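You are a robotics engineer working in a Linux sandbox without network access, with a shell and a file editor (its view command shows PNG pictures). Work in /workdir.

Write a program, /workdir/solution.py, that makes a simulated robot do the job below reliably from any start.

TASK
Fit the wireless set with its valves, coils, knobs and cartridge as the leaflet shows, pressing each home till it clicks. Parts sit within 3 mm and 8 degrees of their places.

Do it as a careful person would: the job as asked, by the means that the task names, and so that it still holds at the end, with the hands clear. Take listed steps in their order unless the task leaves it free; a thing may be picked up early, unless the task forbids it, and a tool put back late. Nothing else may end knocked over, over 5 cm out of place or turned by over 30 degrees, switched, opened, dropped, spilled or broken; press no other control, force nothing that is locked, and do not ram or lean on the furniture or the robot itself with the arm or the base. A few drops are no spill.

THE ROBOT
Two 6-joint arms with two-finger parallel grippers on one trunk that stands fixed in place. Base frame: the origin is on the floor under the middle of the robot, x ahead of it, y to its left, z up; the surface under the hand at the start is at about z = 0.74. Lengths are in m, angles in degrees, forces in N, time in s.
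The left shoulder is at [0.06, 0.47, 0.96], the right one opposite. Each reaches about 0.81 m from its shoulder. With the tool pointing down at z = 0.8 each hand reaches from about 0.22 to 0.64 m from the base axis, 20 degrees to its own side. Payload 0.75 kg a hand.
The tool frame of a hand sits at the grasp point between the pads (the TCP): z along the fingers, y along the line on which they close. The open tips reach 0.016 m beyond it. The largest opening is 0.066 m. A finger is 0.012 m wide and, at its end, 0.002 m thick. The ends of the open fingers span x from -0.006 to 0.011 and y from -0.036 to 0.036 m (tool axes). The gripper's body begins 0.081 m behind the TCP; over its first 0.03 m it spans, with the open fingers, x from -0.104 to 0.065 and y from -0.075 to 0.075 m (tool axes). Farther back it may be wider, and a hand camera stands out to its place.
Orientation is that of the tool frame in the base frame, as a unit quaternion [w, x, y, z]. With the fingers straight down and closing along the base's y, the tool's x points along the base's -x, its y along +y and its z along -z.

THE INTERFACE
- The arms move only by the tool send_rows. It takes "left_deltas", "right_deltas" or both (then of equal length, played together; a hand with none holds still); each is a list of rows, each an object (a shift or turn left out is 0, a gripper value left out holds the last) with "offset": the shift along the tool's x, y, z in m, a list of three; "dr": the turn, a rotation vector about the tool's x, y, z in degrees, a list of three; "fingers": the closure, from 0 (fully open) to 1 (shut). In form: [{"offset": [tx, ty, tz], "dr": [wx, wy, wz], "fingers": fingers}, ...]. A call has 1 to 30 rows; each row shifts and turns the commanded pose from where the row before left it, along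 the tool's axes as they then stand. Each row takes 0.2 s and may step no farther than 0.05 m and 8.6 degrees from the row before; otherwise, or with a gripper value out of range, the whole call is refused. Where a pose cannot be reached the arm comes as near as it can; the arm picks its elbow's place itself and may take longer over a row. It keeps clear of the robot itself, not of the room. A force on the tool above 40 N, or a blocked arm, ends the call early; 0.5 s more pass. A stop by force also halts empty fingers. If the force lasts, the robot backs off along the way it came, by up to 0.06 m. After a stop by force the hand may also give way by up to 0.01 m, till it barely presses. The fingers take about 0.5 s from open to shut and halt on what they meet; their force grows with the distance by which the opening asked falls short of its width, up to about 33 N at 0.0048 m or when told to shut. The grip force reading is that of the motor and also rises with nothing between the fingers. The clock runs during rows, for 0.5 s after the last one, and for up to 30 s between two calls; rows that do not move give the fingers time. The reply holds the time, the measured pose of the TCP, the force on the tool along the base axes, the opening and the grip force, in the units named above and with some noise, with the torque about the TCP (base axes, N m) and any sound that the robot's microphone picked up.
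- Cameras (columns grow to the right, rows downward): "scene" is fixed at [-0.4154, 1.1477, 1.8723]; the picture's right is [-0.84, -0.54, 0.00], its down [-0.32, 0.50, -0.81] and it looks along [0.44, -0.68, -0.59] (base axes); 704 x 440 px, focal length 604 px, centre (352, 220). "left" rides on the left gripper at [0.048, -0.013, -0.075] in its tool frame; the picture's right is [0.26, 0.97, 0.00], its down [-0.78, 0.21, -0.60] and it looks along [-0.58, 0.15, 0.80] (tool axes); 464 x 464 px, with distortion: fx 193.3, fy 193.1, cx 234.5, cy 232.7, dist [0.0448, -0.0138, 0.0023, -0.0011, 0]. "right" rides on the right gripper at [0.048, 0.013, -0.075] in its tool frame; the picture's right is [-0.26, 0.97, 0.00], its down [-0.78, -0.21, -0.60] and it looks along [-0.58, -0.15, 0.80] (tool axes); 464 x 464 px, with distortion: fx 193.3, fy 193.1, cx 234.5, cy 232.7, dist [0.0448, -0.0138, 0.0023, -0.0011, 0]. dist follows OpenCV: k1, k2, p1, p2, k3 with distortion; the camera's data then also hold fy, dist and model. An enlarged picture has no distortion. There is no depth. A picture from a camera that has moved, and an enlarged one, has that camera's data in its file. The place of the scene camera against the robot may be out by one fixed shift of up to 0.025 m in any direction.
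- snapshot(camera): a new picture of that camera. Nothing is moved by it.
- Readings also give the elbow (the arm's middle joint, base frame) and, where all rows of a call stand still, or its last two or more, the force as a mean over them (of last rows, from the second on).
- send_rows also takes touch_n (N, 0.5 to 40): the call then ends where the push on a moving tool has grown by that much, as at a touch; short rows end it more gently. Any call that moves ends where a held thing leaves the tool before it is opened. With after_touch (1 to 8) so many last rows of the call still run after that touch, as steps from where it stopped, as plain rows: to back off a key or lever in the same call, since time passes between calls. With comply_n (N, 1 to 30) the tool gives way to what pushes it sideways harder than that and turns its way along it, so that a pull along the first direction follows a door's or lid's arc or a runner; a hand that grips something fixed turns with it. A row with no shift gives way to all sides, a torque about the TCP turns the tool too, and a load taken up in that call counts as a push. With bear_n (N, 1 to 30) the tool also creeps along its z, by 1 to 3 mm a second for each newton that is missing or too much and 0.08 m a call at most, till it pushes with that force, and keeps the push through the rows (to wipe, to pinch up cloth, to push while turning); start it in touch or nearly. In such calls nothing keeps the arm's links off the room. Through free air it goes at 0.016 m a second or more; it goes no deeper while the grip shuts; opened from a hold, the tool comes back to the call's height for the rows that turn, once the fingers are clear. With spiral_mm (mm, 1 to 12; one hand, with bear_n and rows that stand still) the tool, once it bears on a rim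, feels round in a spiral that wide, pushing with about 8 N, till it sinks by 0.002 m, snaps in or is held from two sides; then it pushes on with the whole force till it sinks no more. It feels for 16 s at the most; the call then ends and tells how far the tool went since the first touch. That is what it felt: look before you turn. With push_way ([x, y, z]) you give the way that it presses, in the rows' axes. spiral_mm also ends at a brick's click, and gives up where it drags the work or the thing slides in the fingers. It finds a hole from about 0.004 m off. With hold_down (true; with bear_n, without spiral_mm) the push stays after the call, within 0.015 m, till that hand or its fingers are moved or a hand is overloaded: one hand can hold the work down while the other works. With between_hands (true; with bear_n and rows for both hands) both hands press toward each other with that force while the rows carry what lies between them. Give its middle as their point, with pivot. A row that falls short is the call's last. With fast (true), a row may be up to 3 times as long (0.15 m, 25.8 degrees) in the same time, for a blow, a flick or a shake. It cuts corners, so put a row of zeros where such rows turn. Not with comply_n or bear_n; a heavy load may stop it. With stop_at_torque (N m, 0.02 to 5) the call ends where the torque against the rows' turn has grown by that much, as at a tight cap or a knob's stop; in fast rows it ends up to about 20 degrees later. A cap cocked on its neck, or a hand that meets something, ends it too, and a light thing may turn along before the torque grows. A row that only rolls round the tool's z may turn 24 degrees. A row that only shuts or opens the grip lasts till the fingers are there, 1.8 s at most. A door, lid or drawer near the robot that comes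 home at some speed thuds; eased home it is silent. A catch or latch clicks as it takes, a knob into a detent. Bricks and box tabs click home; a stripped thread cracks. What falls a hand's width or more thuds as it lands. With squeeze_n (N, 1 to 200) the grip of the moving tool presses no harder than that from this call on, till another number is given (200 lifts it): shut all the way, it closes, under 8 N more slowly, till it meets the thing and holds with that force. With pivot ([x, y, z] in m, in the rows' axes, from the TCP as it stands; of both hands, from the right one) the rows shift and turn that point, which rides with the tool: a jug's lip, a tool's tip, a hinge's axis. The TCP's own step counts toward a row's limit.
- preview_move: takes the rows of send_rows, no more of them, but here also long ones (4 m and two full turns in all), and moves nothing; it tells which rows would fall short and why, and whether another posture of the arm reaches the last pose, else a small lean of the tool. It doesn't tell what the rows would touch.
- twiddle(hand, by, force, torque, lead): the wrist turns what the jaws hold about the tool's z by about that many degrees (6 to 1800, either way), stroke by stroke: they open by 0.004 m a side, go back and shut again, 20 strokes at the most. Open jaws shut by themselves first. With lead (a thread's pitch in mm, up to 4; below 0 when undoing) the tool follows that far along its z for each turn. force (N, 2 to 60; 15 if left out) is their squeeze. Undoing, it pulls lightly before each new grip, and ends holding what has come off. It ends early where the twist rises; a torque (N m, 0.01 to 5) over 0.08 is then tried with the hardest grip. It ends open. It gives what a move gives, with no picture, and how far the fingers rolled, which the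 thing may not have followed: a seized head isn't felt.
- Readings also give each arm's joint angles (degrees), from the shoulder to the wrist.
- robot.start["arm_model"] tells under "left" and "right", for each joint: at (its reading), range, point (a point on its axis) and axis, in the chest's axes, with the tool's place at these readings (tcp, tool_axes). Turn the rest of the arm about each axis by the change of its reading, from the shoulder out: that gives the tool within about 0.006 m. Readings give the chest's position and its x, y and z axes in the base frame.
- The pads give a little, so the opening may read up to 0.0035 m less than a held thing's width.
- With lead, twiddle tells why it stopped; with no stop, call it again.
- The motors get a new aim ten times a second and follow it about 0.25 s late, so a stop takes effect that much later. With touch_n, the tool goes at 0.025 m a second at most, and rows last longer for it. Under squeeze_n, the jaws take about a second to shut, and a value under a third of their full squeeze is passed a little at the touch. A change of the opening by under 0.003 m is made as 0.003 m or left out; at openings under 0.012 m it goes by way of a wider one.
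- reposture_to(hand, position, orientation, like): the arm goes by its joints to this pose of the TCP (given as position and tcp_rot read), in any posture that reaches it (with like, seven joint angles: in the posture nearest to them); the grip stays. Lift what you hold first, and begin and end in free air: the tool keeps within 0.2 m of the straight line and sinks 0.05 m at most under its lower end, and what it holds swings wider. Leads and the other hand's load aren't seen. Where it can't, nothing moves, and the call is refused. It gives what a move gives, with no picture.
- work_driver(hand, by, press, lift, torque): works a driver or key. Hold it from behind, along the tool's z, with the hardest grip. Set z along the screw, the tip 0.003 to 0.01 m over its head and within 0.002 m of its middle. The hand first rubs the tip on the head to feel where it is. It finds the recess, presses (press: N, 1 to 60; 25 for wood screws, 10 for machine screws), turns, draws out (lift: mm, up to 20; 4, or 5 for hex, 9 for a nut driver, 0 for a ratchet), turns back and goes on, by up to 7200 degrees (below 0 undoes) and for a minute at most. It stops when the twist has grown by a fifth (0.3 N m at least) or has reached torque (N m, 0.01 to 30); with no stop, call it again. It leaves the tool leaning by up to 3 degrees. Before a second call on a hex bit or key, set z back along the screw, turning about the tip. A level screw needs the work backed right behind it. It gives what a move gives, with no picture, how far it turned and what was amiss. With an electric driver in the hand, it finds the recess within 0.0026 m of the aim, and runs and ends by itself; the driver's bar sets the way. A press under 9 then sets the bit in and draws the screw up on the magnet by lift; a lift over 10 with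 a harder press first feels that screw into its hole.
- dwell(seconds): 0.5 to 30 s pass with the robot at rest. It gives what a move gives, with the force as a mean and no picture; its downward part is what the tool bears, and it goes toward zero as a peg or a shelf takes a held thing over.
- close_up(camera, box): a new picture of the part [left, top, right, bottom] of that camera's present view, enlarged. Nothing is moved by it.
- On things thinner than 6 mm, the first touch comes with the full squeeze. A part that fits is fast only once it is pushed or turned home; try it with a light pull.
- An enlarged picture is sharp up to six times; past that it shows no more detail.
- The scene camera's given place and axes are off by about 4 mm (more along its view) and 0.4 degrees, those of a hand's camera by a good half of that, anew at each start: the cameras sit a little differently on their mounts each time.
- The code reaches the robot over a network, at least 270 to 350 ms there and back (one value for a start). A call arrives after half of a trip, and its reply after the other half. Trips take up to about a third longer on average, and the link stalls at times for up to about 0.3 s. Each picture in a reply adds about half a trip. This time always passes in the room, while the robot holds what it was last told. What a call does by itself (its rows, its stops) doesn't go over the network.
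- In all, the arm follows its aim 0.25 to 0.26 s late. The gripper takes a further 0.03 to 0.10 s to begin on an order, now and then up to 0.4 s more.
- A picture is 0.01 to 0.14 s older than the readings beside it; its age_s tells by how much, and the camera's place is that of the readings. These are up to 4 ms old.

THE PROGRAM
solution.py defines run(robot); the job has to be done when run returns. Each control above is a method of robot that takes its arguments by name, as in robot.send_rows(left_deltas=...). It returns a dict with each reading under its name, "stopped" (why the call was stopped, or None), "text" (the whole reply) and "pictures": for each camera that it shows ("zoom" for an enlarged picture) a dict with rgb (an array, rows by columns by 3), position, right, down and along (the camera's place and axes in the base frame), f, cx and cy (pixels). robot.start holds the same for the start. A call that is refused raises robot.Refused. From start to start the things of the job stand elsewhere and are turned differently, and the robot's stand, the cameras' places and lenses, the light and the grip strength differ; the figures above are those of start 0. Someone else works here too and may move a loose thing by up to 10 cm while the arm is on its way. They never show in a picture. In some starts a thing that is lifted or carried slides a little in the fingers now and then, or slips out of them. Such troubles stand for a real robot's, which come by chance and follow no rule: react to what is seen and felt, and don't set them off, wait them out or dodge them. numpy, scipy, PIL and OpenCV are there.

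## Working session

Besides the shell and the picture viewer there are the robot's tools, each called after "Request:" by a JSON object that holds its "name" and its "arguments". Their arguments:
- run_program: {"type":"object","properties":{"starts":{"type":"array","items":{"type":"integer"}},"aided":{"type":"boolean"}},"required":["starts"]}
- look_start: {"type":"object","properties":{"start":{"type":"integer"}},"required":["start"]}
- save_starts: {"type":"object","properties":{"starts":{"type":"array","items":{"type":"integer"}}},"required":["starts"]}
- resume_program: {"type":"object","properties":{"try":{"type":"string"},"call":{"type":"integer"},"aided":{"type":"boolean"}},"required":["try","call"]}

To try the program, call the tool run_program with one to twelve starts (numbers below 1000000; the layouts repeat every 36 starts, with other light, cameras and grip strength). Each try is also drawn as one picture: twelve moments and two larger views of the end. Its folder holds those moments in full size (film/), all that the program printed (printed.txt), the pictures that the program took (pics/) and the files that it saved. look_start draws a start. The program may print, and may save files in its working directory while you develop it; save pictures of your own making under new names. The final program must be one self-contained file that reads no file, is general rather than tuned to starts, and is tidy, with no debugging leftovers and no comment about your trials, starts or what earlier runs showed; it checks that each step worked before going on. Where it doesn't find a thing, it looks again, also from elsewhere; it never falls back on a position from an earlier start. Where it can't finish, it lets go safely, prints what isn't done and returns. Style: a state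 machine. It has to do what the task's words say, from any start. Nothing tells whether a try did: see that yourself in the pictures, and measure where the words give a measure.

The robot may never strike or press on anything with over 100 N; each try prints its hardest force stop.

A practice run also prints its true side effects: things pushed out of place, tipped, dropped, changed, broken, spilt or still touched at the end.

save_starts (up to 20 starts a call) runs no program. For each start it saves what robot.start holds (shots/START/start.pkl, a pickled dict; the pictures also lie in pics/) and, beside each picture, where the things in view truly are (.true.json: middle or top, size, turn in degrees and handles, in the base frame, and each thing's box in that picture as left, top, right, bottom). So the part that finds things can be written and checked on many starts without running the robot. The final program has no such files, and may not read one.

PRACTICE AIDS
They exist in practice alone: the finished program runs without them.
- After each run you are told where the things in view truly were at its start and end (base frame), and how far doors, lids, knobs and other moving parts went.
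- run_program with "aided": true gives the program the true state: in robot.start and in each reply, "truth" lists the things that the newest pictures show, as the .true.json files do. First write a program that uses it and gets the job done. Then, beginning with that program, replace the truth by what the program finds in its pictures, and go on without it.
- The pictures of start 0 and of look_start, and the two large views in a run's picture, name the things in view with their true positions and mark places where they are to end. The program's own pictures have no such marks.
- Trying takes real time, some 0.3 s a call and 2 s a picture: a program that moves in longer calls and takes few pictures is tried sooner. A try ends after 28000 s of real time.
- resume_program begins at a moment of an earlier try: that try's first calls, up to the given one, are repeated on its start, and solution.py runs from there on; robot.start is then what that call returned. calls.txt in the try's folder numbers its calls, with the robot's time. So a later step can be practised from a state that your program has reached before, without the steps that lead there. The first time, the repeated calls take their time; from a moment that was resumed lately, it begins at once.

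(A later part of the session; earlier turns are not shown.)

```bash
cd /workdir && cat src/e_scene.py
```

```text
# ---------------------------------------------------------------- what is where

class Thing:
    """Its pose is kept against what it was seen from or is fixed to, so that it gains from later calibration."""

    def __init__(self, kind):
        self.kind, self.range, self.merit, self.seat = kind, np.inf, 0.0, None

    def fix(self, base, T):
        self.base, self.local = base, inverse(base()) @ T

    def sighted(self, view, fit):
        sight = fit.T[:3, 3] - view.T[:3, 3]
        onto_table = sight * (TABLE_Z - fit.T[2, 3]) / sight[2] * (self.kind in BLOCKS)
        self.fix(lambda: view.arm.camera(view.read, view.arm.errors), moved(fit.T, onto_table))
        self.range, self.merit = norm(self.middle - view.T[:3, 3]), merit(fit, self.kind.enough)

    @property
    def T(self):
        return self.base() @ self.local

    @property
    def middle(self):
        return apply(self.T, self.kind.middle)

    def is_double_of(self, other):
        """Whether this is just another reading of that thing."""
        offset = apply(inverse(other.T), self.middle) - other.kind.middle
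        inside = np.abs(offset) < np.ptp(other.kind.shape.corners, axis=0) / 2
        if self.kind in PARTS:
            return self.kind is other.kind and not self.seat and inside.all()
        return self.kind is other.kind or self.kind in BLOCKS and other.kind in BLOCKS and inside[:2].all()


class Seat:
    """A place in the set for one part. It is home once it has clicked, unless it is seen to stand proud."""

    def __init__(self, kind, local):
        self.kind, self.local, self.thing = kind, local, None
        self.clicked, self.proud, self.vacated, self.pushes = False, False, False, 0

    @property
    def home(self):
        return self.clicked and not self.proud


class Scene:
    """The set, the table's bounds (near, far, right, left) and the things found so far."""

    def __init__(self, arms):
        self.calibration, self.things = Calibration(arms), []
        self.seats = [Seat(kind, local) for kind in PARTS for local in kind.seats]
        self.bounds, self.bound_ranges = np.array([0.17, 0.83, -0.7, 0.5]), np.full(4, np.inf)
        self.doubted = False

    def place_of(self, seat):
        return self.calibration.T @ seat.local

    def next_seats(self):
        """The unfinished seats of the leaflet's first unfinished step."""
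        steps = ([seat for seat in self.seats if seat.kind in step and not seat.home] for step in STEPS)
        return next((seats for seats in steps if seats), [])

    def put(self, thing, seat, offset):
        """Note that a part stands in this seat."""
        thing.base, thing.local = lambda: self.calibration.T, seat.local @ offset
        thing.seat, seat.thing, seat.vacated = seat, thing, False

    def vacate(self, seat):
        """Note that the part in this seat counts as loose again."""
        seat.thing.seat, seat.thing, seat.vacated, seat.pushes = None, None, True, 0

    def lacks(self, kind):
        return sum(thing.kind is kind for thing in self.things) < kind.count

    def loose(self, kind):
        return [thing for thing in self.things if thing.kind is kind and thing.seat is None]

    def bodies(self, without=None):
        """The kinds and poses of all that is known, but for one thing or a list of them."""
        return ([(RADIO, self.calibration.T)] if self.calibration.places else []) + [
            (thing.kind, thing.T) for thing in self.things if thing not in np.ravel(without)]

    def room(self, without=None, filled=()):
        return Room(self.bodies(without) + [(seat.kind, self.place_of(seat)) for seat in filled], self.bounds)

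    def others(self, view, without=None, radio=None):
        """The shapes that may hide something in this view or lie behind it; radio is where the view shows the set."""
        amend = np.eye(4) if radio is None else radio @ inverse(self.calibration.T)
        return [(gripper_shape(view.width), view.T @ inverse(view.arm.mount))] + [
            (kind.shape, amend @ T) for kind, T in self.bodies(without) if kind is not without]

    def hidden(self, view, kinds):
        """The pixels taken up by the hand, the seated parts and all things of these kinds."""
        return view.covered(self.others(view)[:1] + [(kind.envelope, T) for kind, T in self.bodies() if kind in kinds]
                            + [(thing.kind.envelope, thing.T) for thing in self.things if thing.seat])

    def fit_set(self, views, guess, doubt):
        """The set's pose in views taken from one place, from a guess that is good to doubt (mm)."""
        others = self.others(views[0], RADIO)
        seen = Edges(views[0], RADIO.shape, guess, others).points
        frame = guess @ pose(p=seen.mean(0) if len(seen) else RADIO.middle)
        return match(views, RADIO, guess, doubt * np.array([1, 1, 0.7, 0.2, 0.2, 0.25]), others, frame)

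    def calibrate(self, views, fit):
        arm, T = views[0].arm, fit.T
        jump = norm(apply(T, RADIO.middle) - apply(self.calibration.T, RADIO.middle)) if self.calibration.places else 0
        fit = Fit(views, RADIO.shape, T, [0.03] * 3 + [0.1] * 3, self.others(views[0], RADIO), 1.5 * MM)
        self.calibration.add(views[0], fit, set_moved=self.calibration.count(arm) > 1 and jump > 30 * MM)
        for view in views:
            view.T = arm.camera(view.read, arm.errors)

    def sight_set(self, view):
        """Find the set in a whole view and calibrate on it; tells whether it showed."""
        hidden, fits = self.hidden(view, ()), []
        if self.calibration.places:
            if colour_score(view, RADIO, self.calibration.T, hidden)[1].mean() < 0.15:
                return False
            fits.append(self.fit_set([view], self.calibration.T, 10 if self.calibration.count(view.arm) else 22))
        if not fits or fits[0].support < 0.7:
            guesses = [fit.T for fit in fits] + candidates(view, RADIO, hidden, (0.2, 0.7, -0.4, 0.3))
            fits += [self.fit_set([view], guess, 12) for guess in guesses]
        fit, views = max(fits, key=merit, default=None), [view]
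        if fit and fit.support > 0.5 and fit.count > 70:
            views.append(view.arm.look(apply(fit.T, fit.edges[0].points.mean(0)), 0.3))
            fit = self.fit_set(views, fit.T, 4)
            if fit.support > 0.65:
                self.calibrate(views, fit)
                return True
        return False

    def sight_round(self, arm, point, size, last=None):
        """A whole and an enlarged view of a place on the set, and the set's pose in them.

        last is the pose as it was just seen from nearby; it stands where little of the set shows.
        """
        views = [arm.look(), arm.look(point, size)]
        if last is not None:
            spread, frame = np.repeat([1.5 * MM, 0.6 * DEG], 3), pose(p=point)
            fit = Fit(views, RADIO.shape, last, spread, self.others(views[0], RADIO, last), 2.5 * MM, frame)
            say('   set tracked', views[0].n, mm(inverse(frame) @ fit.T @ inverse(last) @ frame), '%.2f %d' % (fit.support, fit.count))
            if fit.support > 0.6:
                return views, fit.T
        guess = self.calibration.T if last is None else last
        fit = self.fit_set(views, guess, 7)
        if fit.support < 0.6:
            fit = max(fit, self.fit_set(views, self.calibration.T, 14), key=merit)
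        say('   set', views[0].n, mm(inverse(self.calibration.T) @ fit.T), '%.2f %d' % (fit.support, fit.count))
        near = norm(apply(fit.T @ inverse(guess), point) - point) < 35 * MM
        if near and fit.count > 30 and fit.support > np.interp(fit.count, (30, 50, 120), (0.8, 0.6, 0.45)):
            return views, fit.T
        due = len(Edges(views[0], RADIO.shape, guess, self.others(views[0], RADIO, guess)).points)
        if due > 100 and (last is None or not near or fit.support < 0.25):
            self.doubted = True
            raise Trouble("the set is not where it was")
        return views, guess

    def sight_edges(self, view):
        """Update those bounds of the table that this view shows from nearer than before."""
        lines = np.arange(0.05, 1.05, 5 * MM), np.arange(-0.85, 0.65, 5 * MM)
        grid, eye = box(*lines, (TABLE_Z,)).reshape(len(lines[0]), -1, 3), view.T[:3, 3]
        wood = view.read_off(np.where(self.hidden(view, KINDS), np.nan, view.likeness("wood pine brown")), grid)
        wood[norm(grid - eye) > 0.65] = np.nan
        for k, (axis, outward, least) in enumerate(((0, -1, -0.33), (0, 1, 0.78), (1, -1, 0.55), (1, 1, 0.4))):
            low, high = self.bounds[2:] if axis == 0 else self.bounds[:2]
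            strip = np.compress((lines[1 - axis] > low + 0.04) & (lines[1 - axis] < high - 0.04), wood, 1 - axis)
            seen = np.isfinite(strip).sum(1 - axis)
            share = np.where(seen > 15, np.nansum(strip, 1 - axis) / np.maximum(seen, 1), np.nan)
            step = np.nan_to_num(np.convolve(share, np.repeat([-1, 1], 4) * outward / 4, "same"))
            step *= (lines[axis] * outward > least) & (np.roll(share, -3 * outward) < 0.15)
            edge = lines[axis][step.argmax()] - 2.5 * MM
            distance = np.hypot(edge - eye[axis], eye[2] - TABLE_Z)
            if step.max() > 0.5 and distance < self.bound_ranges[k]:
                self.bounds[k], self.bound_ranges[k] = edge, distance

    def measure(self, arm, kind, guess, thing=None):
        """An enlarged view of a thing that lies about here, and its best fit."""
        view, tilt = arm.look(apply(guess, kind.middle), 1.5 * kind.size + 0.02), 8 if kind is VALVE else 2
        ignored = [other for other in self.things if other is thing or kind in BLOCKS and other.kind in BLOCKS]
        return view, match([view], kind, guess, (9, 9, 5, tilt, tilt, 10), self.others(view, ignored))

    def confirm(self, arm, thing):
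        """Measure a part anew; tells whether it is still there."""
        view, fit = self.measure(arm, thing.kind, thing.T, thing)
        if merit(fit) < 0.6:
            others = self.others(view, thing)
            askew = match([view], thing.kind, thing.T, (9, 9, 10, 20, 20, 10), others)
            fit = match_anew(view, thing.kind, max(fit, askew, key=merit), others)
            say('  loosely %.2f' % merit(fit))
        if merit(fit) > 0.48:
            thing.sighted(view, fit)
        return merit(fit) > 0.48

    def observe(self, arm, wanted=()):
        """Look from where the arm is: refit what is in sight, add what is new and forget what is gone."""
        view = arm.look()
        self.sight_set(view)
        if not self.calibration.count(arm):
            return
        for kind in KINDS[1:]:
            larger = [RADIO] if kind is LEAFLET else [RADIO, LEAFLET] + BLOCKS[:2] * (kind is BLOCKS[2])
            seen = [self.follow_up(view, kind, guess)
                    for guess in candidates(view, kind, self.hidden(view, larger), self.bounds)]
            for thing in self.loose(kind):
                if thing not in seen and self.is_gone(view, thing):
                    self.things.remove(thing)
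        for kind in wanted:
            self.find_seated(view, kind)
            self.find_strays(view, kind)
        ranked, self.things = sorted(self.things, key=lambda thing: -thing.merit), []
        for thing in ranked:
            if not any(thing.is_double_of(better) for better in self.things):
                self.things.append(thing)
        self.sight_edges(view)

    def follow_up(self, view, kind, guess):
        """The thing at a pose that the view suggests, if there is one; it is measured where that may tell more."""
        middle, eye = apply(guess, kind.middle), view.T[:3, 3]
        thing = next((t for t in self.loose(kind) if norm(t.middle - middle) < 0.35 * kind.size), None)
        if thing:
            farthest = max(0.8 * thing.range, 0.4 * (thing.merit < 0.7))
            least = thing.merit * (0.8 if kind in PARTS or norm(middle - eye) < 0.8 * thing.range else 1)
        else:
            farthest, least = min(0.55, 2.5 * (eye[2] - TABLE_Z)), 0.45
        if norm(middle - eye) < farthest:
            zoom, fit = self.measure(view.arm, kind, guess, thing)
            if merit(fit, kind.enough) > least:
                if not thing:
                    thing = Thing(kind)
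                    self.things.append(thing)
                thing.sighted(zoom, fit)
        return thing

    def is_gone(self, view, thing):
        """Whether the thing fails to show where this view has a clear sight of its place."""
        names, points = thing.kind.probes[0]
        if norm(thing.middle - view.T[:3, 3]) > 0.3:
            return False
        layer = np.where(view.covered(self.others(view, thing)), 1, view.likeness(names))
        faded = np.nan_to_num(view.read_off(layer, apply(thing.T, points)), nan=1).mean() < 0.2
        return faded and (thing.kind in PARTS or merit(self.measure(view.arm, thing.kind, thing.T, thing)[1]) < 0.5)

    def find_seated(self, view, kind):
        """Look whether a missing part still stands in the seat where it was left."""
        for seat in self.seats:
            place = self.place_of(seat)
            if seat.kind is kind and seat.vacated and self.lacks(kind) and norm(place[:3, 3] - view.T[:3, 3]) < 0.3:
                zoom = view.arm.look(apply(place, kind.middle), 1.5 * kind.size + 0.02)
                guess = moved(place, kind.travel / 2 * UP)
                fit = match([zoom], kind, guess, (4, 4, 6, 4, 4, 4), self.others(zoom), place)
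                say('  seated?', zoom.n, kind.name, mm(inverse(place) @ fit.T), 'merit %.2f' % merit(fit))
                if merit(fit) > 0.6:
                    self.things.append(Thing(kind))
                    self.things[-1].sighted(zoom, fit)
                    self.put(self.things[-1], seat, inverse(place) @ fit.T)

    def find_strays(self, view, kind):
        """Look for a missing part that lies askew or on top of something."""
        room, eye = self.room(), view.T[:3, 3]
        known, points = self.others(view), []
        for ray in odd_spots(view, kind, known, self.hidden(view, [LEAFLET])):
            line = eye + np.arange(0.08, 0.5, 2 * MM)[:, None] * ray
            gaps = np.minimum(room.gaps(line), line[:, 2] - TABLE_Z)
            near = (gaps < kind.tell_height) & (np.minimum.accumulate(gaps) > 0)
            if ray[2] < -0.3:
                points += [point for point in line[1:][near[1:] & ~near[:-1]] if self.on_table(point[None], 0)]
        for point in points[:5]:
            if self.lacks(kind):
                zoom = view.arm.look(point, 1.2 * kind.size + 2 * norm(kind.tell - kind.middle) + 0.02)
                fit = match_any_way(zoom, kind, unit(point - eye), point[2] - kind.tell_height, self.others(zoom))
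                say('  stray', zoom.n, kind.name, point / MM, fit and apply(fit.T, kind.middle) / MM, fit and 'tilt %.0f merit %.2f' % (np.arccos(fit.T[2, 2]) / DEG, merit(fit)))
                fit and overlay('stray', zoom, [(kind.shape, fit.T, self.others(zoom))])
                if fit and merit(fit) > 0.52:
                    self.things.append(Thing(kind))
                    self.things[-1].sighted(zoom, fit)

    def on_table(self, points, margin):
        return np.all((points[:, :2] > self.bounds[::2] + margin) & (points[:, :2] < self.bounds[1::2] - margin))

    def free_spots(self, room, kind):
        """Resting poses for a part, well clear of everything."""
        x0, x1, y0, y1 = self.bounds + np.array([1, -1, 1, -1]) * (kind.size / 2 + 15 * MM)
        points = box(np.arange(x0, min(x1, 0.62), 0.02), np.arange(y0, y1, 0.02), (TABLE_Z + 0.01,))
        gaps, spots = room.gaps(points) - kind.size / 2, []
        while len(points) and gaps.max() > 12 * MM and len(spots) < 50:
            spots.append(points[np.argmax(np.minimum(gaps, 0.05) - 0.1 * np.abs(points[:, 1]))] * (1, 1, 0))
            apart = norm(points[:, :2] - spots[-1][:2]) > 0.03 + 0.1 * abs(spots[-1][1])
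            points, gaps = points[apart], gaps[apart]
        rests = kind.resting(combined(all_round(12 if len(kind.headings) > 1 else 6), kind.lying))
        return moved(rests, np.reshape(spots, (-1, 1, 3))).reshape(-1, 4, 4)
```

```bash
cd /workdir && ls runs/055_start106 | head -20; grep -n -E "STATE|MOVE|CHECK|PRESSED|PUSHED|ENTRY|TROUBLE|bounds" runs/055_start106/trace.txt | awk '/valve/{f=1} f' | cut -c1-170 | tail -150
```

```text
calls.txt
film
film.png
moves.pkl
o002_coilblock.jpg
o003_coilblock.jpg
o004_valveblock.jpg
o005_valveblock.jpg
o006_cartridgerest.jpg
o007_knob.jpg
o008_knob.jpg
o009_redcoil.jpg
o010_greencoil.jpg
o011_valve.jpg
o012_valve.jpg
o015_leaflet.jpg
o016_valveblock.jpg
o017_cartridgerest.jpg
o018_cartridgerest.jpg
o019_valve.jpg
431:STATE approach t=500
445:STATE grasp t=517
450:STATE carry t=540
454:STATE enter t=547
468:   ENTRY valve 1 [0.6 1.2 1.8] aside [1.8 2.4] [3.2 3.7] bias [0. 0. 0.]
469:STATE lift_off t=562
470:STATE enter t=566
484:   ENTRY valve 2 [ 0.1  0.2 -1.6] aside [-1.2 -0.8] [0.5 0.6] bias [-0.7 -0.7  1.1]
485:STATE press t=580
490:   PRESSED height 9.9 tilt 4.6 slid 3.1 False
491:STATE lift_off t=587
492:STATE enter t=592
506:   ENTRY valve 3 [-0.3 -0.1  1.8] aside [1.  1.1] [2.6 2.4] bias [ 0.5  0.4 -0.5]
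507:STATE press t=606
517:   PRESSED height 13.7 tilt 0.9 slid 0.8 False
518:STATE lift_off t=622
519:STATE enter t=627
533:   ENTRY valve 4 [-1.5 -1.7  0.2] aside [-1.3 -1.6] [ 0.3 -0.2] bias [-0.6 -0.6  0.9]
534:STATE press t=641
544:   PRESSED height 6.3 tilt 3.7 slid 1.3 False
554:   PRESSED height 5.3 tilt 2.8 slid 1.2 False
564:   PRESSED height 4.3 tilt 2.5 slid 1.4 False
574:   PRESSED height 4.5 tilt 2.3 slid 1.7 False
585:   PRESSED height 3.8 tilt 3.1 slid 1.7 False
596:   PRESSED height 3.5 tilt 3.1 slid 1.6 False
597:STATE let_go t=751
599:   CHECK valve 276 [-1.6 -2.4  6.2  1.6 -4.8 85.6] merit 0.50 clicked False
600:STATE plan t=755
601:STATE push_home t=755
604:   CHECK valve 278 [-1.7 -1.8  6.1  0.7 -4.6 85.7] merit 0.59 clicked False
614:   PUSHED height -1.5 False
616:   CHECK valve 280 [-1.5 -1.3  5.1  1.4 -4.6 85.6] merit 0.56 clicked False
617:STATE plan t=800
618:STATE push_home t=800
621:   CHECK valve 282 [-1.3 -1.1  5.1  1.3 -4.9 85.6] merit 0.58 clicked False
631:   PUSHED height -0.9 False
633:   CHECK valve 284 [-1.3 -0.8  4.8  1.9 -3.4 85.5] merit 0.60 clicked False
634:STATE plan t=836
635:STATE push_home t=836
638:   CHECK valve 286 [-1.2 -0.6  4.2  1.7 -3.6 85.6] merit 0.58 clicked False
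648:   PUSHED height -2.8 True
650:   CHECK valve 288 [-1.2 -0.5  4.2  2.1 -1.9 85.6] merit 0.64 clicked True
651:STATE plan t=869
653:MOVE valve right 0.0 [ 642.  -434.2  753.4] 
654:STATE approach t=869
668:STATE grasp t=883
673:STATE carry t=905
677:STATE enter t=915
691:   ENTRY valve 1 [-0.7  1.3  1.2] aside [-0.4  2.7] [0.2 5. ] bias [0. 0. 0.]
692:STATE lift_off t=930
693:STATE enter t=935
707:   ENTRY valve 2 [-0.4 -1.9 -1.1] aside [-0.7 -3.2] [-0.1 -0.7] bias [-0.2 -0.8  0.7]
708:STATE press t=949
712:   PRESSED height 7.6 tilt 1.1 slid 0.5 False
719:   PRESSED height 5.7 tilt 0.7 slid 1.1 False
728:   PRESSED height 1.6 tilt 1.0 slid 1.7 True
729:STATE let_go t=994
731:   CHECK valve 326 [-0.  -0.2  2.8 -0.2  0.  -0. ] merit 0.62 clicked True
732:STATE plan t=998
733:STATE search t=998
743:STATE plan t=1012
744:STATE search t=1012
752:STATE plan t=1039
753:STATE search t=1039
761:STATE plan t=1060
762:STATE search t=1060
772:STATE plan t=1082
773:STATE search t=1082
778:STATE plan t=1103
779:STATE search t=1103
788:STATE plan t=1119
789:STATE search t=1119
800:STATE plan t=1140
801:STATE search t=1140
811:STATE plan t=1156
812:STATE search t=1156
821:STATE plan t=1181
822:STATE search t=1181
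837:STATE plan t=1202
838:STATE search t=1202
848:STATE plan t=1227
849:STATE search t=1227
864:STATE plan t=1250
865:STATE search t=1250
873:STATE plan t=1275
874:STATE search t=1275
887:STATE plan t=1288
888:STATE search t=1288
899:STATE plan t=1316
900:STATE search t=1316
912:STATE plan t=1342
913:STATE search t=1342
923:STATE plan t=1366
924:STATE search t=1366
933:STATE plan t=1389
934:STATE search t=1389
941:STATE plan t=1407
942:STATE search t=1407
952:STATE plan t=1423
953:STATE search t=1423
959:STATE plan t=1441
960:STATE search t=1441
966:STATE plan t=1461
967:STATE search t=1461
972:STATE plan t=1477
973:STATE search t=1477
984:STATE plan t=1495
985:STATE search t=1495
991:STATE plan t=1520
992:STATE search t=1520
1005:STATE plan t=1538
1006:STATE search t=1538
1016:STATE plan t=1566
1017:STATE search t=1566
1029:STATE plan t=1590
1030:STATE search t=1590
1035:STATE plan t=1618
1036:STATE search t=1618
1050:STATE plan t=1635
1051:STATE search t=1635
1059:STATE plan t=1661
1060:STATE search t=1661
1071:STATE plan t=1681
1072:STATE search t=1681
1077:STATE plan t=1705
1078:STATE search t=1705
1087:STATE plan t=1720
1089:MOVE valve right 0.5 [ 523.7 -442.   764.8] 
1090:STATE approach t=1720
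1102:STATE grasp t=1733
1107:STATE carry t=1753
1111:STATE enter t=1762
1125:   ENTRY valve 1 [-1.1 -1.1 -0.6] aside [-1.5 -1.7] [0.2 0.6] bias [0. 0. 0.]
1126:STATE press t=1776
1131:   PRESSED height 7.6 tilt 2.7 slid 0.2 False
1137:   PRESSED height 6.1 tilt 1.2 slid 0.8 False
1146:   PRESSED height 1.7 tilt 1.1 slid 0.9 True
1147:STATE let_go t=1823
1150:   CHECK valve 641 [-1.6 -1.9 -0.1  0.8 -0.7 87.3] merit 0.53 clicked True
1151:STATE plan t=1827
1152:STATE inspect t=1827
1155:   CHECK cartridge 643 [ 0.   0.   0.8 -0.  -0.1 -0.3] merit 0.52 clicked True
1158:   CHECK knob 645 [-0.1 -0.2  0.8 -0.7  0.2 10. ] merit 0.73 clicked True
1161:   CHECK knob 647 [ -0.   -0.2   0.2  -0.1  -0.2 -14.5] merit 0.84 clicked True
1164:   CHECK red coil 649 [-0.7  0.1  1.1 -0.   0.6 -0.8] merit 0.76 clicked True
1167:   CHECK green coil 651 [-0.6  0.1  0.2  0.   1.  -0.8] merit 0.91 clicked True
1170:   CHECK valve 653 [-0.1 -0.   0.1 -0.1 -0.   0.1] merit 0.64 clicked True
1173:   CHECK valve 655 [-0.1 -0.  -0.   0.1 -0.   0.1] merit 0.63 clicked True
1176:   CHECK valve 657 [-0.  -0.1 -0.1  0.4  0.2  0.1] merit 0.66 clicked True
1177:STATE finish t=1883
```

```bash
cd /workdir && sed -n 1,120p runs/055_start106/trace.txt | cut -c1-170 | grep -v "^   h\|arrived" | head -100; cat src/zdev.py; ls runs/055_start106 | grep -i valve | tr '\n' ' '
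```

```text
STATE plan t=0
STATE survey t=0
  calib 0 left 0.90 1048 0 [ 0.   0.4  0.2  2.7 -0.4 -0.1 -0.  -0.1  0.1 -0.   0.   0. ]
  measure 2 coil block [551.2 263.8 753.1] merit 1.00 
  measure 3 coil block [550.6 194.1 751.4] merit 0.37 
  measure 4 valve block [557.4 294.2 752. ] merit 0.43 
  measure 5 valve block [543.9 194.2 753. ] merit 0.02 
  measure 6 cartridge rest [217.2 428.  743.7] merit 0.07 
  measure 7 knob [339.  276.3 751.3] merit 0.76 
  measure 8 knob [206.2 100.3 751.9] merit 0.02 
  measure 9 red coil [271.8 299.8 749.7] merit 0.78 
  measure 10 green coil [314.8 373.1 750.1] merit 0.74 
  measure 11 valve [312.9 285.4 758.5] merit 0.11 
  measure 12 valve [257.5 297.1 758. ] merit 0.04 
bounds [ 232.5  830.  -700.   557.5]
STATE plan t=6
STATE survey t=6
  calib 13 left 0.94 1028 [-1.5 10.4 -2.6  0.7 -0.6  0.2] [ 0.   0.4  0.1  2.7 -0.  -2.6  0.2  0.3  0.8  0.   0.  -0. ]
  measure 15 leaflet [815.9 -29.9 874.4] merit 0.85 
  measure 16 valve block [537.9 304.6 751.7] merit 0.37 
  measure 17 cartridge rest [ 548.2 -211.4  742.8] merit 0.35 
  measure 18 cartridge rest [ 524.2 -212.9  743.7] merit 0.35 
  measure 19 valve [ 436.  -264.3  756.8] merit 0.77 
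bounds [ 232.5  830.  -700.   557.5]
STATE plan t=19
STATE survey t=19
  calib 20 left 0.99 534 [ 3.5 -3.3  2.1 -0.9 -0.2  0.3] [ 0.   0.3  0.2  2.9 -0.1 -2.4  0.3  0.5  1.1  0.1  0.   0. ]
  measure 22 coil block [545.4 274.1 752.4] merit 1.00 known
  measure 23 coil block [546.6 231.1 751.6] merit 0.41 
  measure 24 valve block [541.3 244.  752.1] merit 0.30 
  measure 25 valve block [539.2 305.3 755.8] merit 0.34 
  measure 26 knob [508.3 404.3 752. ] merit 0.79 
bounds [ 232.5  932.5 -700.   567.5]
STATE plan t=27
STATE survey t=27
  calib 27 left 0.91 454 [ 1.9  0.   1.9 -0.2 -0.3  0.2] [ 0.   0.1  0.4  2.9 -0.1 -2.4  0.3  0.5  1.2  0.1  0.1  0. ]
  measure 29 coil block [544.8 346.3 752.6] merit 0.41 
  measure 30 valve block [550.3 246.2 754.3] merit 0.41 
  measure 31 valve block [540.8 334.4 752. ] merit 0.11 
  measure 32 green coil [304.7 374.9 752.1] merit 0.76 known
  measure 33 valve [301.8 291.4 758.6] merit 0.05 
  measure 34 valve [237.2 291.5 757.9] merit 0.06 
bounds [ 232.5  932.5 -700.   567.5]
STATE plan t=35
STATE survey t=35
  calib 35 right 0.86 833 [ 9.7 -8.6  2.3 -0.5 -2.6 -1. ] [-1.1 -0.2  0.1  2.6  0.5 -1.1 -0.2  0.3  0.1  0.   0.  -0. ]
  measure 37 coil block [ 521.1 -261.4  750.7] merit 0.83 
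  measure 38 coil block [ 560.5 -221.6  753.6] merit 0.21 
  measure 39 valve block [ 527.1 -290.5  751.6] merit 1.00 
  measure 40 valve block [ 520.3 -215.7  752.3] merit 0.60 
  measure 41 cartridge rest [ 428.5 -341.5  742.1] merit 0.38 
  measure 42 cartridge rest [ 640.2 -263.9  743.4] merit 0.00 
  measure 43 cartridge [ 317.7 -360.5  746.5] merit 0.70 
  measure 44 knob [ 413.  -282.6  751.3] merit 0.00 
  measure 45 valve [ 425.  -268.   758.1] merit 0.43 known
bounds [ 232.5  932.5 -700.   567.5]
STATE plan t=49
STATE survey t=49
  calib 46 right 0.88 1001 [ 0.4 -2.2 -0.1 -0.  -0.1  0.1] [-0.8 -0.3  0.1  2.5  0.7 -0.6 -0.6  0.1  0.3  0.  -0.  -0. ]
  measure 48 coil block [ 526.4 -261.7  753.4] merit 0.42 
  measure 49 knob [ 640.  -458.8  752.7] merit 0.03 
  measure 50 knob [ 654.5 -435.3  752.8] merit 0.02 
  measure 51 valve [ 639.5 -436.7  753.9] merit 0.79 
bounds [ 232.5  932.5 -700.   567.5]
STATE plan t=60
STATE survey t=60
  measure 53 coil block [ 533.4 -321.   754. ] merit 0.40 
  measure 54 coil block [ 560.9 -223.1  753.8] merit 0.20 
  measure 55 valve block [ 526.3 -291.3  754.1] merit 1.00 known
  measure 56 valve block [ 519.3 -202.5  753.9] merit 0.44 
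  measure 57 cartridge rest [ 427.1 -340.8  742.4] merit 0.69 
  measure 58 cartridge rest [683.9 -89.2 742.2] merit 0.12 
  measure 59 knob [ 640.  -451.9  751.4] merit 0.00 
  measure 60 knob [ 531.3 -454.8  751.1] merit 0.04 
  measure 61 knob [ 380.4 -662.3  752. ] merit 0.00 
  measure 62 valve [ 523.5 -441.9  759. ] merit 0.41 
  measure 63 valve [ 425.2 -265.8  757.4] merit 0.85 known
bounds [ 232.5  932.5 -642.5  567.5]
STATE plan t=70
STATE survey t=70
  measure 65 coil block [ 533.7 -321.9  746. ] merit 0.85 
  measure 66 valve block [ 534.4 -380.   753.1] merit 0.50 
  measure 67 cartridge rest [ 429.1 -341.1  740. ] merit 0.93 known
  measure 68 cartridge rest [ 636.5 -298.5  743.5] merit 0.00 
  measure 69 knob [ 648.3 -450.7  751.5] merit 0.00 
  measure 70 knob [ 534.6 -457.3  749.6] merit 0.01 
  measure 71 knob [ 413.4 -273.   751.3] merit 0.00 
  measure 72 valve [ 527.4 -443.6  759.7] merit 0.41 
bounds [ 232.5  932.5 -642.5  567.5] 
   coil block [540.6 266.2 752.3] 1.00 
   valve block [ 526.7 -291.   752.5] 1.00 
   cartridge rest [ 427.7 -341.5  743.5] 0.93 
   valve [ 425.2 -265.8  757.4] 0.85 
   leaflet [806.2 -42.5 874.3] 0.85 
   knob [505.9 397.1 752. ] 0.79 
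   valve [ 639.5 -436.7  753.9] 0.79 
   red coil [259.9 297.5 751.2] 0.78 
   green coil [302.5 370.6 752. ] 0.76 
   knob [327.6 275.6 752.7] 0.76 
   cartridge [ 314.3 -361.6  747.5] 0.70


# ---- development hooks
import pickle, time, sys, traceback
np.set_printoptions(precision=1,suppress=True,linewidth=170)
LOG=[];T0=time.process_time()
def mm(T): s=to_step(T);return np.r_[s[:3]/MM,s[3:]/DEG]
def say(*a): print(*a,file=open('trace.txt','a'))
_look=Arm.look
def look(self,at=None,size=0.0):
    v=_look(self,at,size);v.n=len(LOG);LOG.append(dict(side=self.side,read=v.read,errors=self.errors.copy(),width=v.width,T=v.T,f=v.f,centre=v.centre,jpg=cv2.imencode('.jpg',v.rgb,[1,96])[1]));return v
Arm.look=look
def overlay(name,view,pairs):
    LOG[view.n]['poses']=[T for _,T,_ in pairs]
    im=np.ascontiguousarray(view.rgb.copy())
    for shape,T,others in pairs:
        e=Edges(view,shape,T,others)
        if len(e.points)<2: continue
        at,sure=e.search(T,2.5)
        for a,b,s in zip(e.pixels(T),at,sure):
            x,y=np.rint(a).astype(int);im[max(y,0):y+1,max(x,0):x+2]=(0,255,255) if s>.3 and norm(a-b)<1.5 else (255,0,255)
    cv2.imwrite('o%03d_%s.jpg'%(view.n,name.replace(' ','')),im[...,::-1])
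_measure=Scene.measure
def measure(self,arm,kind,guess,thing=None):
    v,f=_measure(self,arm,kind,guess,thing);LOG[v.n].update(kind=kind.name,guess=guess,fit=f.T,merit=merit(f),bodies=[(k.name,T) for k,T in self.bodies(thing)])
    say('  measure',v.n,kind.name,apply(f.T,kind.middle)/MM,'merit %.2f'%merit(f),'known' if thing else '');overlay(kind.name,v,[(kind.shape,f.T,self.others(v,thing))]);return v,f
Scene.measure=measure
_cal=Scene.calibrate
def calibrate(self,views,fit):
    d=mm(inverse(self.calibration.T)@fit.T) if self.calibration.places else 0;_cal(self,views,fit);say('  calib',views[0].n,views[0].arm.side,'%.2f %d'%(fit.support,fit.count),d,views[0].arm.errors/np.r_[[DEG]*6,[MM]*3,[DEG]*3])
Scene.calibrate=calibrate
MOVES=[]
_call=Arm.call
def call(self,control,**k):
    r=_call(self,control,**k)
    extra=[l for l in r['text'].splitlines() if l.startswith(('heard','stopped')) or 'reach' in l]
    if extra: say('  reply',extra)
    return r
Arm.call=call
_note=Arm.note
def note(self,reply):
    _note(self,reply);self.time=reply['time'];self.force=np.array(reply.get(self.side + "_mean force", reply[self.side + "_wrist_force"]))
    if hasattr(self,'aim'):
        f=sys._getframe(2);names=[]
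        while f and len(names)<4: names.append(f.f_code.co_name);f=f.f_back
        MOVES.append(dict(side=self.side,t=self.time,aim=self.aim.copy(),read=self.read.copy(),lead=SAG,force=self.force,width=self.width,names=names))
Arm.note=note
_run=run
def run(robot):
    try: _run(robot)
    except Exception: traceback.print_exc(file=sys.stdout)
    finally: pickle.dump(LOG,open('views.pkl','wb'));pickle.dump(MOVES,open('moves.pkl','wb'));say('cpu',time.process_time()-T0)
PLANS=[]
_pinit=Planner.__init__
def pinit(self,scene,arms,things,seats):
    PLANS.append(dict(things=[(t.kind.name,t.T,scene.seats.index(t.seat) if t.seat else None) for t in scene.things],home=[s.home for s in scene.seats],bounds=scene.bounds.copy(),place=scene.calibration.places[-1],
        arms=[(a.errors.copy(),a.read.copy(),list(a.mishaps)) for a in arms],pick=[scene.things.index(t) for t in things],seats=[scene.seats.index(s) for s in seats]))
    pickle.dump(PLANS,open('plans.pkl','wb'));say('  planner',len(PLANS)-1);_pinit(self,scene,arms,things,seats)
Planner.__init__=pinit
_steer=Arm.steer
def steer(self,*a,**k):
    self.miss=_steer(self,*a,**k);return self.miss
Arm.steer=steer
o004_valveblock.jpg o005_valveblock.jpg o011_valve.jpg o012_valve.jpg o016_valveblock.jpg o019_valve.jpg o024_valveblock.jpg o025_valveblock.jpg o030_valveblock.jpg o031_valveblock.jpg o033_valve.jpg o034_valve.jpg o039_valveblock.jpg o040_valveblock.jpg o045_valve.jpg o051_valve.jpg o055_valveblock.jpg o056_valveblock.jpg o062_valve.jpg o063_valve.jpg o066_valveblock.jpg o072_valve.jpg o080_valveblock.jpg o081_valveblock.jpg o088_valve.jpg o089_valve.jpg o109_valveblock.jpg o115_valveblock.jpg o141_valve.jpg o163_valveblock.jpg o164_valveblock.jpg o167_valve.jpg o191_valveblock.jpg o215_valveblock.jpg o216_valveblock.jpg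 o221_valve.jpg o222_valve.jpg o223_valve.jpg o297_valve.jpg o298_valve.jpg o299_valve.jpg o300_valve.jpg o330_valveblock.jpg o353_valveblock.jpg o355_valve.jpg o360_valveblock.jpg o361_valveblock.jpg o366_valveblock.jpg o367_valveblock.jpg o375_valveblock.jpg o376_valveblock.jpg o384_valveblock.jpg o393_valveblock.jpg o394_valveblock.jpg o401_valveblock.jpg o402_valveblock.jpg o407_valve.jpg o408_valve.jpg o414_valveblock.jpg o415_valveblock.jpg o424_valveblock.jpg o425_valveblock.jpg o430_valve.jpg o438_valveblock.jpg o445_valveblock.jpg o446_valveblock.jpg o457_valveblock.jpg o458_valveblock.jpg o467_valveblock.jpg o468_valveblock.jpg o476_valveblock.jpg o477_valveblock.jpg o487_valveblock.jpg o488_valveblock.jpg o501_valveblock.jpg o509_valveblock.jpg o514_valveblock.jpg o515_valveblock.jpg o519_valveblock.jpg o524_valveblock.jpg o525_valveblock.jpg o539_valveblock.jpg o542_valve.jpg o550_valveblock.jpg o551_valveblock.jpg o560_valveblock.jpg o561_valve.jpg o562_valve.jpg o569_valveblock.jpg o570_valveblock.jpg o575_valveblock.jpg o576_valveblock.jpg o580_valve.jpg o589_valveblock.jpg o604_valveblock.jpg o609_valveblock.jpg o610_valveblock.jpg o612_valve.jpg o617_valveblock.jpg o621_valve.jpg o622_valve.jpg o623_valve.jpg 
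```

```bash
cd /workdir && sed -n '420,452p;651,675p;733,790p;1060,1104p' runs/055_start106/trace.txt | cut -c1-170
```

```text
  reply ['heard: snap']
      press 25 [ 0.1 -0.5 -2.8] [ 1.1 -1.1 23.4] [ 0.3 -0.3  0.1]
   set tracked 208 [-0.1 -0.1 -0.1  0.   0.   0.1] 0.74 253
   off 209 [-1.3 -0.   1.1  0.3  0.4 -0.4] sup 0.75 force [1.1 1.8 0.4]
   PRESSED height 1.1 tilt 0.5 slid 0.7 True
STATE let_go t=496
   set tracked 210 [-0.2 -0.6 -0.1  0.  -0.1 -0.1] 0.85 390
   CHECK red coil 211 [-1.   0.   1.3  0.  -0.1 -0.6] merit 0.83 clicked True
STATE plan t=500
  planner 11
MOVE valve right 0.2 [ 427.8 -265.   757.3] 
STATE approach t=500
   arrived [-0.8 -0.4 -0.9]
  measure 213 coil block [ 537.4 -330.9  747. ] merit 0.68 
  measure 214 coil block [ 534.3 -259.4  744.5] merit 0.74 
  measure 215 valve block [ 528.7 -294.8  753. ] merit 0.99 known
  measure 216 valve block [ 522.9 -220.   752.9] merit 0.59 
  measure 217 cartridge rest [ 402.8 -265.   743.5] merit 0.02 
  measure 218 cartridge rest [ 670.  -131.1  737. ] merit 0.17 
  measure 219 knob [ 411.5 -270.5  751.5] merit 0.00 
  measure 220 knob [ 435.4 -265.7  752. ] merit 0.00 
  measure 221 valve [ 428.5 -269.4  757.3] merit 0.69 known
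  measure 222 valve [ 428.5 -269.3  757.4] merit 0.72 known
  planner 12
   grip right 0.2 opening 56 tilt 47 True
STATE grasp t=517
  measure 223 valve [ 427.4 -270.   756.8] merit 0.73 known
at grip [-0.2  1.1  0.5 -0.1  0.2 -0.7] [-2.6 -2.6  4.9]
width 36.2 38.0
held 224 [ 0.4 -0.2 -1.4  0.5  2.  -0.8] merit 0.75
STATE carry t=540
   seat cost 0.0
   arrived [-4.4 -1.4 -7.2]
STATE plan t=869
  planner 13
MOVE valve right 0.0 [ 642.  -434.2  753.4] 
STATE approach t=869
   arrived [-4.  -0.7 -2. ]
  measure 290 coil block [ 531.4 -305.4  752.3] merit 0.00 
  measure 291 coil block [ 571.6 -362.5  752.4] merit 0.00 
  measure 292 cartridge rest [ 587.5 -434.5  743.5] merit 0.00 
  measure 293 cartridge rest [ 586.4 -327.3  744.5] merit 0.08 
  measure 294 knob [ 624.7 -448.2  751.4] merit 0.00 
  measure 295 knob [ 522.  -463.1  750.8] merit 0.00 
  measure 296 knob [ 643.2 -439.1  751.4] merit 0.00 
  measure 297 valve [ 642.8 -434.9  759.7] merit 0.75 known
  measure 298 valve [ 534.5 -468.9  757.8] merit 0.00 
  measure 299 valve [ 642.7 -435.3  760.7] merit 0.75 known
  planner 14
   grip right 0.0 opening 56 tilt 36 True
STATE grasp t=883
  measure 300 valve [ 643.4 -436.2  761. ] merit 0.74 known
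at grip [0.6 0.1 0.6 0.3 0.4 0. ] [-6.8  2.4  2.9]
width 35.4 38.0
held 301 [-0.2  0.3 -0.9  1.4  1.1  0.1] merit 0.71
STATE carry t=905
   seat cost 0.1
   arrived [-0.8  3.1  0.2]
STATE search t=998
   arrived [-1.6 -1.   0.2]
  measure 328 coil block [ 533.5 -265.3  745.8] merit 0.63 
  measure 329 coil block [ 489.  -343.4  753.7] merit 0.27 
  measure 330 valve block [ 522.3 -213.   753.7] merit 0.57 
  stray 331 valve [383.  101.5 900.6] [356.   71.9 901.6] tilt 86 merit 0.11
  stray 332 valve [516.7 178.2 773.1] [485.8 142.1 782. ] tilt 109 merit 0.06
  stray 333 valve [227.7 -32.4 756.8] [220.4 -35.2 783.2] tilt 37 merit 0.11
  stray 334 valve [230.    6.  755.7] [218.6 -17.2 768.5] tilt 63 merit 0.09
  stray 335 valve [316.2  64.  876.8] [316.7  54.1 878.3] tilt 86 merit 0.14
STATE plan t=1012
STATE search t=1012
   arrived [-0.2  1.   0.7]
  calib 336 right 0.66 512 [ 2.  -0.2  0.6  0.4 -0.  -0.1] [-0.7  0.  -0.5  2.6  1.  -0.8 -1.   1.1  1.4 -0.  -0.  -0. ]
  measure 338 cartridge rest [ 430.2 -342.5  742.2] merit 0.90 known
  stray 339 valve [ 502.6 -391.8  782.8] [ 478.9 -402.6  784.5] tilt 86 merit 0.25
  stray 340 valve [ 227.9 -221.2  755.1] [ 206.  -223.6  783.3] tilt 31 merit 0.14
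  stray 341 valve [ 228.5 -189.4  755.6] [ 208.3 -196.9  783.7] tilt 34 merit 0.10
  stray 342 valve [ 227.8 -268.4  756. ] [ 218.9 -233.7  769.5] tilt 63 merit 0.20
STATE plan t=1039
STATE search t=1039
   arrived [-0.6 -0.5 -1.5]
  measure 344 cartridge rest [591.5 141.5 743.5] merit 0.00 
  measure 345 cartridge rest [639.5 125.5 743.5] merit 0.00 
  stray 346 valve [317.8 116.1 823.7] [319.8 146.3 842.5] tilt 51 merit 0.15
  stray 347 valve [229.1 152.5 756.4] [217.4 159.4 787.7] tilt 30 merit 0.21
  stray 348 valve [229.9 180.6 756.8] [218.2 195.1 769.9] tilt 62 merit 0.12
  stray 349 valve [457.  143.7 756.5] [428.5 148.1 756.7] tilt 86 merit 0.03
STATE plan t=1060
STATE search t=1060
   arrived [1.9 0.5 3.7]
  measure 351 coil block [ 537.4 -321.3  749.4] merit 0.77 
  measure 352 coil block [ 530.1 -233.8  750. ] merit 0.64 
  measure 353 valve block [ 535.1 -366.4  755.7] merit 0.60 
  measure 354 knob [ 549.5 -455.7  752.4] merit 0.05 
  measure 355 valve [ 535.8 -446.7  757. ] merit 0.17 
  stray 356 valve [ 505.8 -415.4  781.2] [ 507.  -438.1  782.5] tilt 86 merit 0.49
  stray 357 valve [ 397.5 -620.2  757. ] [ 414.3 -597.6  772.1] tilt 61 merit 0.02
  stray 358 valve [ 228.4 -455.   756.7] [ 217.8 -477.   757.8] tilt 86 merit 0.13
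STATE plan t=1082
STATE search t=1082
   arrived [-0.3  0.4  1.5]
  measure 360 valve block [536.7 241.5 758.7] merit 0.72 
  measure 361 valve block [536.9 337.8 758.3] merit 0.31 
  stray 362 valve [237.6 549.9 755.8] [211.  536.9 756.5] tilt 86 merit 0.18
STATE plan t=1103
STATE search t=1103
   arrived [1.  0.1 0.5]
  measure 364 coil block [ 460.5 -663.2  757.3] merit 0.08 
  measure 365 coil block [ 396.9 -641.1  755.3] merit 0.02 
  measure 366 valve block [ 453.1 -642.5  752.5] merit 0.00 
  measure 367 valve block [ 297.5 -634.8  752.5] merit 0.00 
  stray 368 valve [ 443.8 -626.3  761.5] [ 456.3 -612.1  762.9] tilt 86 merit 0.11
  stray 369 valve [ 411.5 -625.5  762.2] [ 439.1 -601.4  778.1] tilt 59 merit 0.08
  stray 370 valve [ 394.  -626.   761.1] [ 354.5 -606.9  770.5] tilt 110 merit 0.07
STATE plan t=1119
STATE search t=1119
   arrived [-0.6 -0.3 -6.1]
STATE search t=1661
   arrived [ -6.4   0.4 -12.8]
  measure 593 coil block [ 519.7 -252.7  752.3] merit 0.49 
  measure 594 coil block [ 555.5 -314.5  752.5] merit 0.00 
  measure 595 cartridge rest [ 685.6 -122.9  743.8] merit 0.00 
  measure 596 cartridge rest [ 730.  -137.7  750.6] merit 0.14 
  stray 597 valve [ 557.9 -206.3  782. ] [ 558.  -177.6  782.6] tilt 86 merit 0.03
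  stray 598 valve [ 568.2 -328.8  782.3] [ 578.1 -294.   783.2] tilt 86 merit 0.02
  stray 599 valve [ 565.2 -297.1  783.1] [ 551.5 -302.6  791.9] tilt 110 merit 0.05
  stray 600 valve [ 559.9 -232.4  782.9] [ 561.4 -207.5  783.1] tilt 86 merit 0.04
  stray 601 valve [ 563.2 -270.6  781.9] [ 578.6 -297.4  783. ] tilt 86 merit 0.04
STATE plan t=1681
STATE search t=1681
   arrived [-0.2  4.3 -6.5]
  measure 603 coil block [543.8 265.  752.4] merit 1.00 known
  measure 604 valve block [548.5 291.9 751.2] merit 0.40 
  stray 605 valve [591.9 290.9 778.6] [578.7 281.1 811. ] tilt 0 merit 0.10
STATE plan t=1705
STATE search t=1705
   arrived [-4.7  0.1 -6.8]
  measure 607 coil block [ 530.8 -329.1  746.2] merit 0.71 
  measure 608 coil block [ 536.8 -398.9  750.1] merit 0.25 
  measure 609 valve block [ 533.9 -370.2  752.5] merit 0.59 
  measure 610 valve block [ 608.6 -634.7  752.5] merit 0.00 
  measure 611 knob [ 518.6 -472.   748.7] merit 0.02 
  measure 612 valve [ 521.  -452.4  759.9] merit 0.36 
  stray 613 valve [ 516.4 -433.5  755.9] [ 523.7 -442.   764.8] tilt 104 merit 0.75
STATE plan t=1720
  planner 15
MOVE valve right 0.5 [ 523.7 -442.   764.8] 
STATE approach t=1720
   arrived [1.7 1.1 0.9]
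  measure 615 coil block [ 529.4 -314.4  735.7] merit 0.82 
  measure 616 coil block [ 531.7 -386.8  758.7] merit 0.10 
  measure 617 valve block [ 466.1 -368.3  751.3] merit 0.09 
  measure 618 cartridge rest [ 563.4 -472.2  743.7] merit 0.00 
  measure 619 knob [ 520.6 -455.   751.5] merit 0.00 
  measure 620 knob [ 523.5 -478.5  751.5] merit 0.00 
  measure 621 valve [ 521.6 -436.2  758.6] merit 0.32 known
  measure 622 valve [ 525.1 -441.3  765.7] merit 0.70 known
  planner 16
   grip right 0.5 opening 56 tilt 46 True
STATE grasp t=1733
  measure 623 valve [ 524.9 -441.8  765.7] merit 0.69 known
at grip [ 0.2 -0.3  0.4 -0.1  0.4  0.5] [1.7 0.3 2.5]
```

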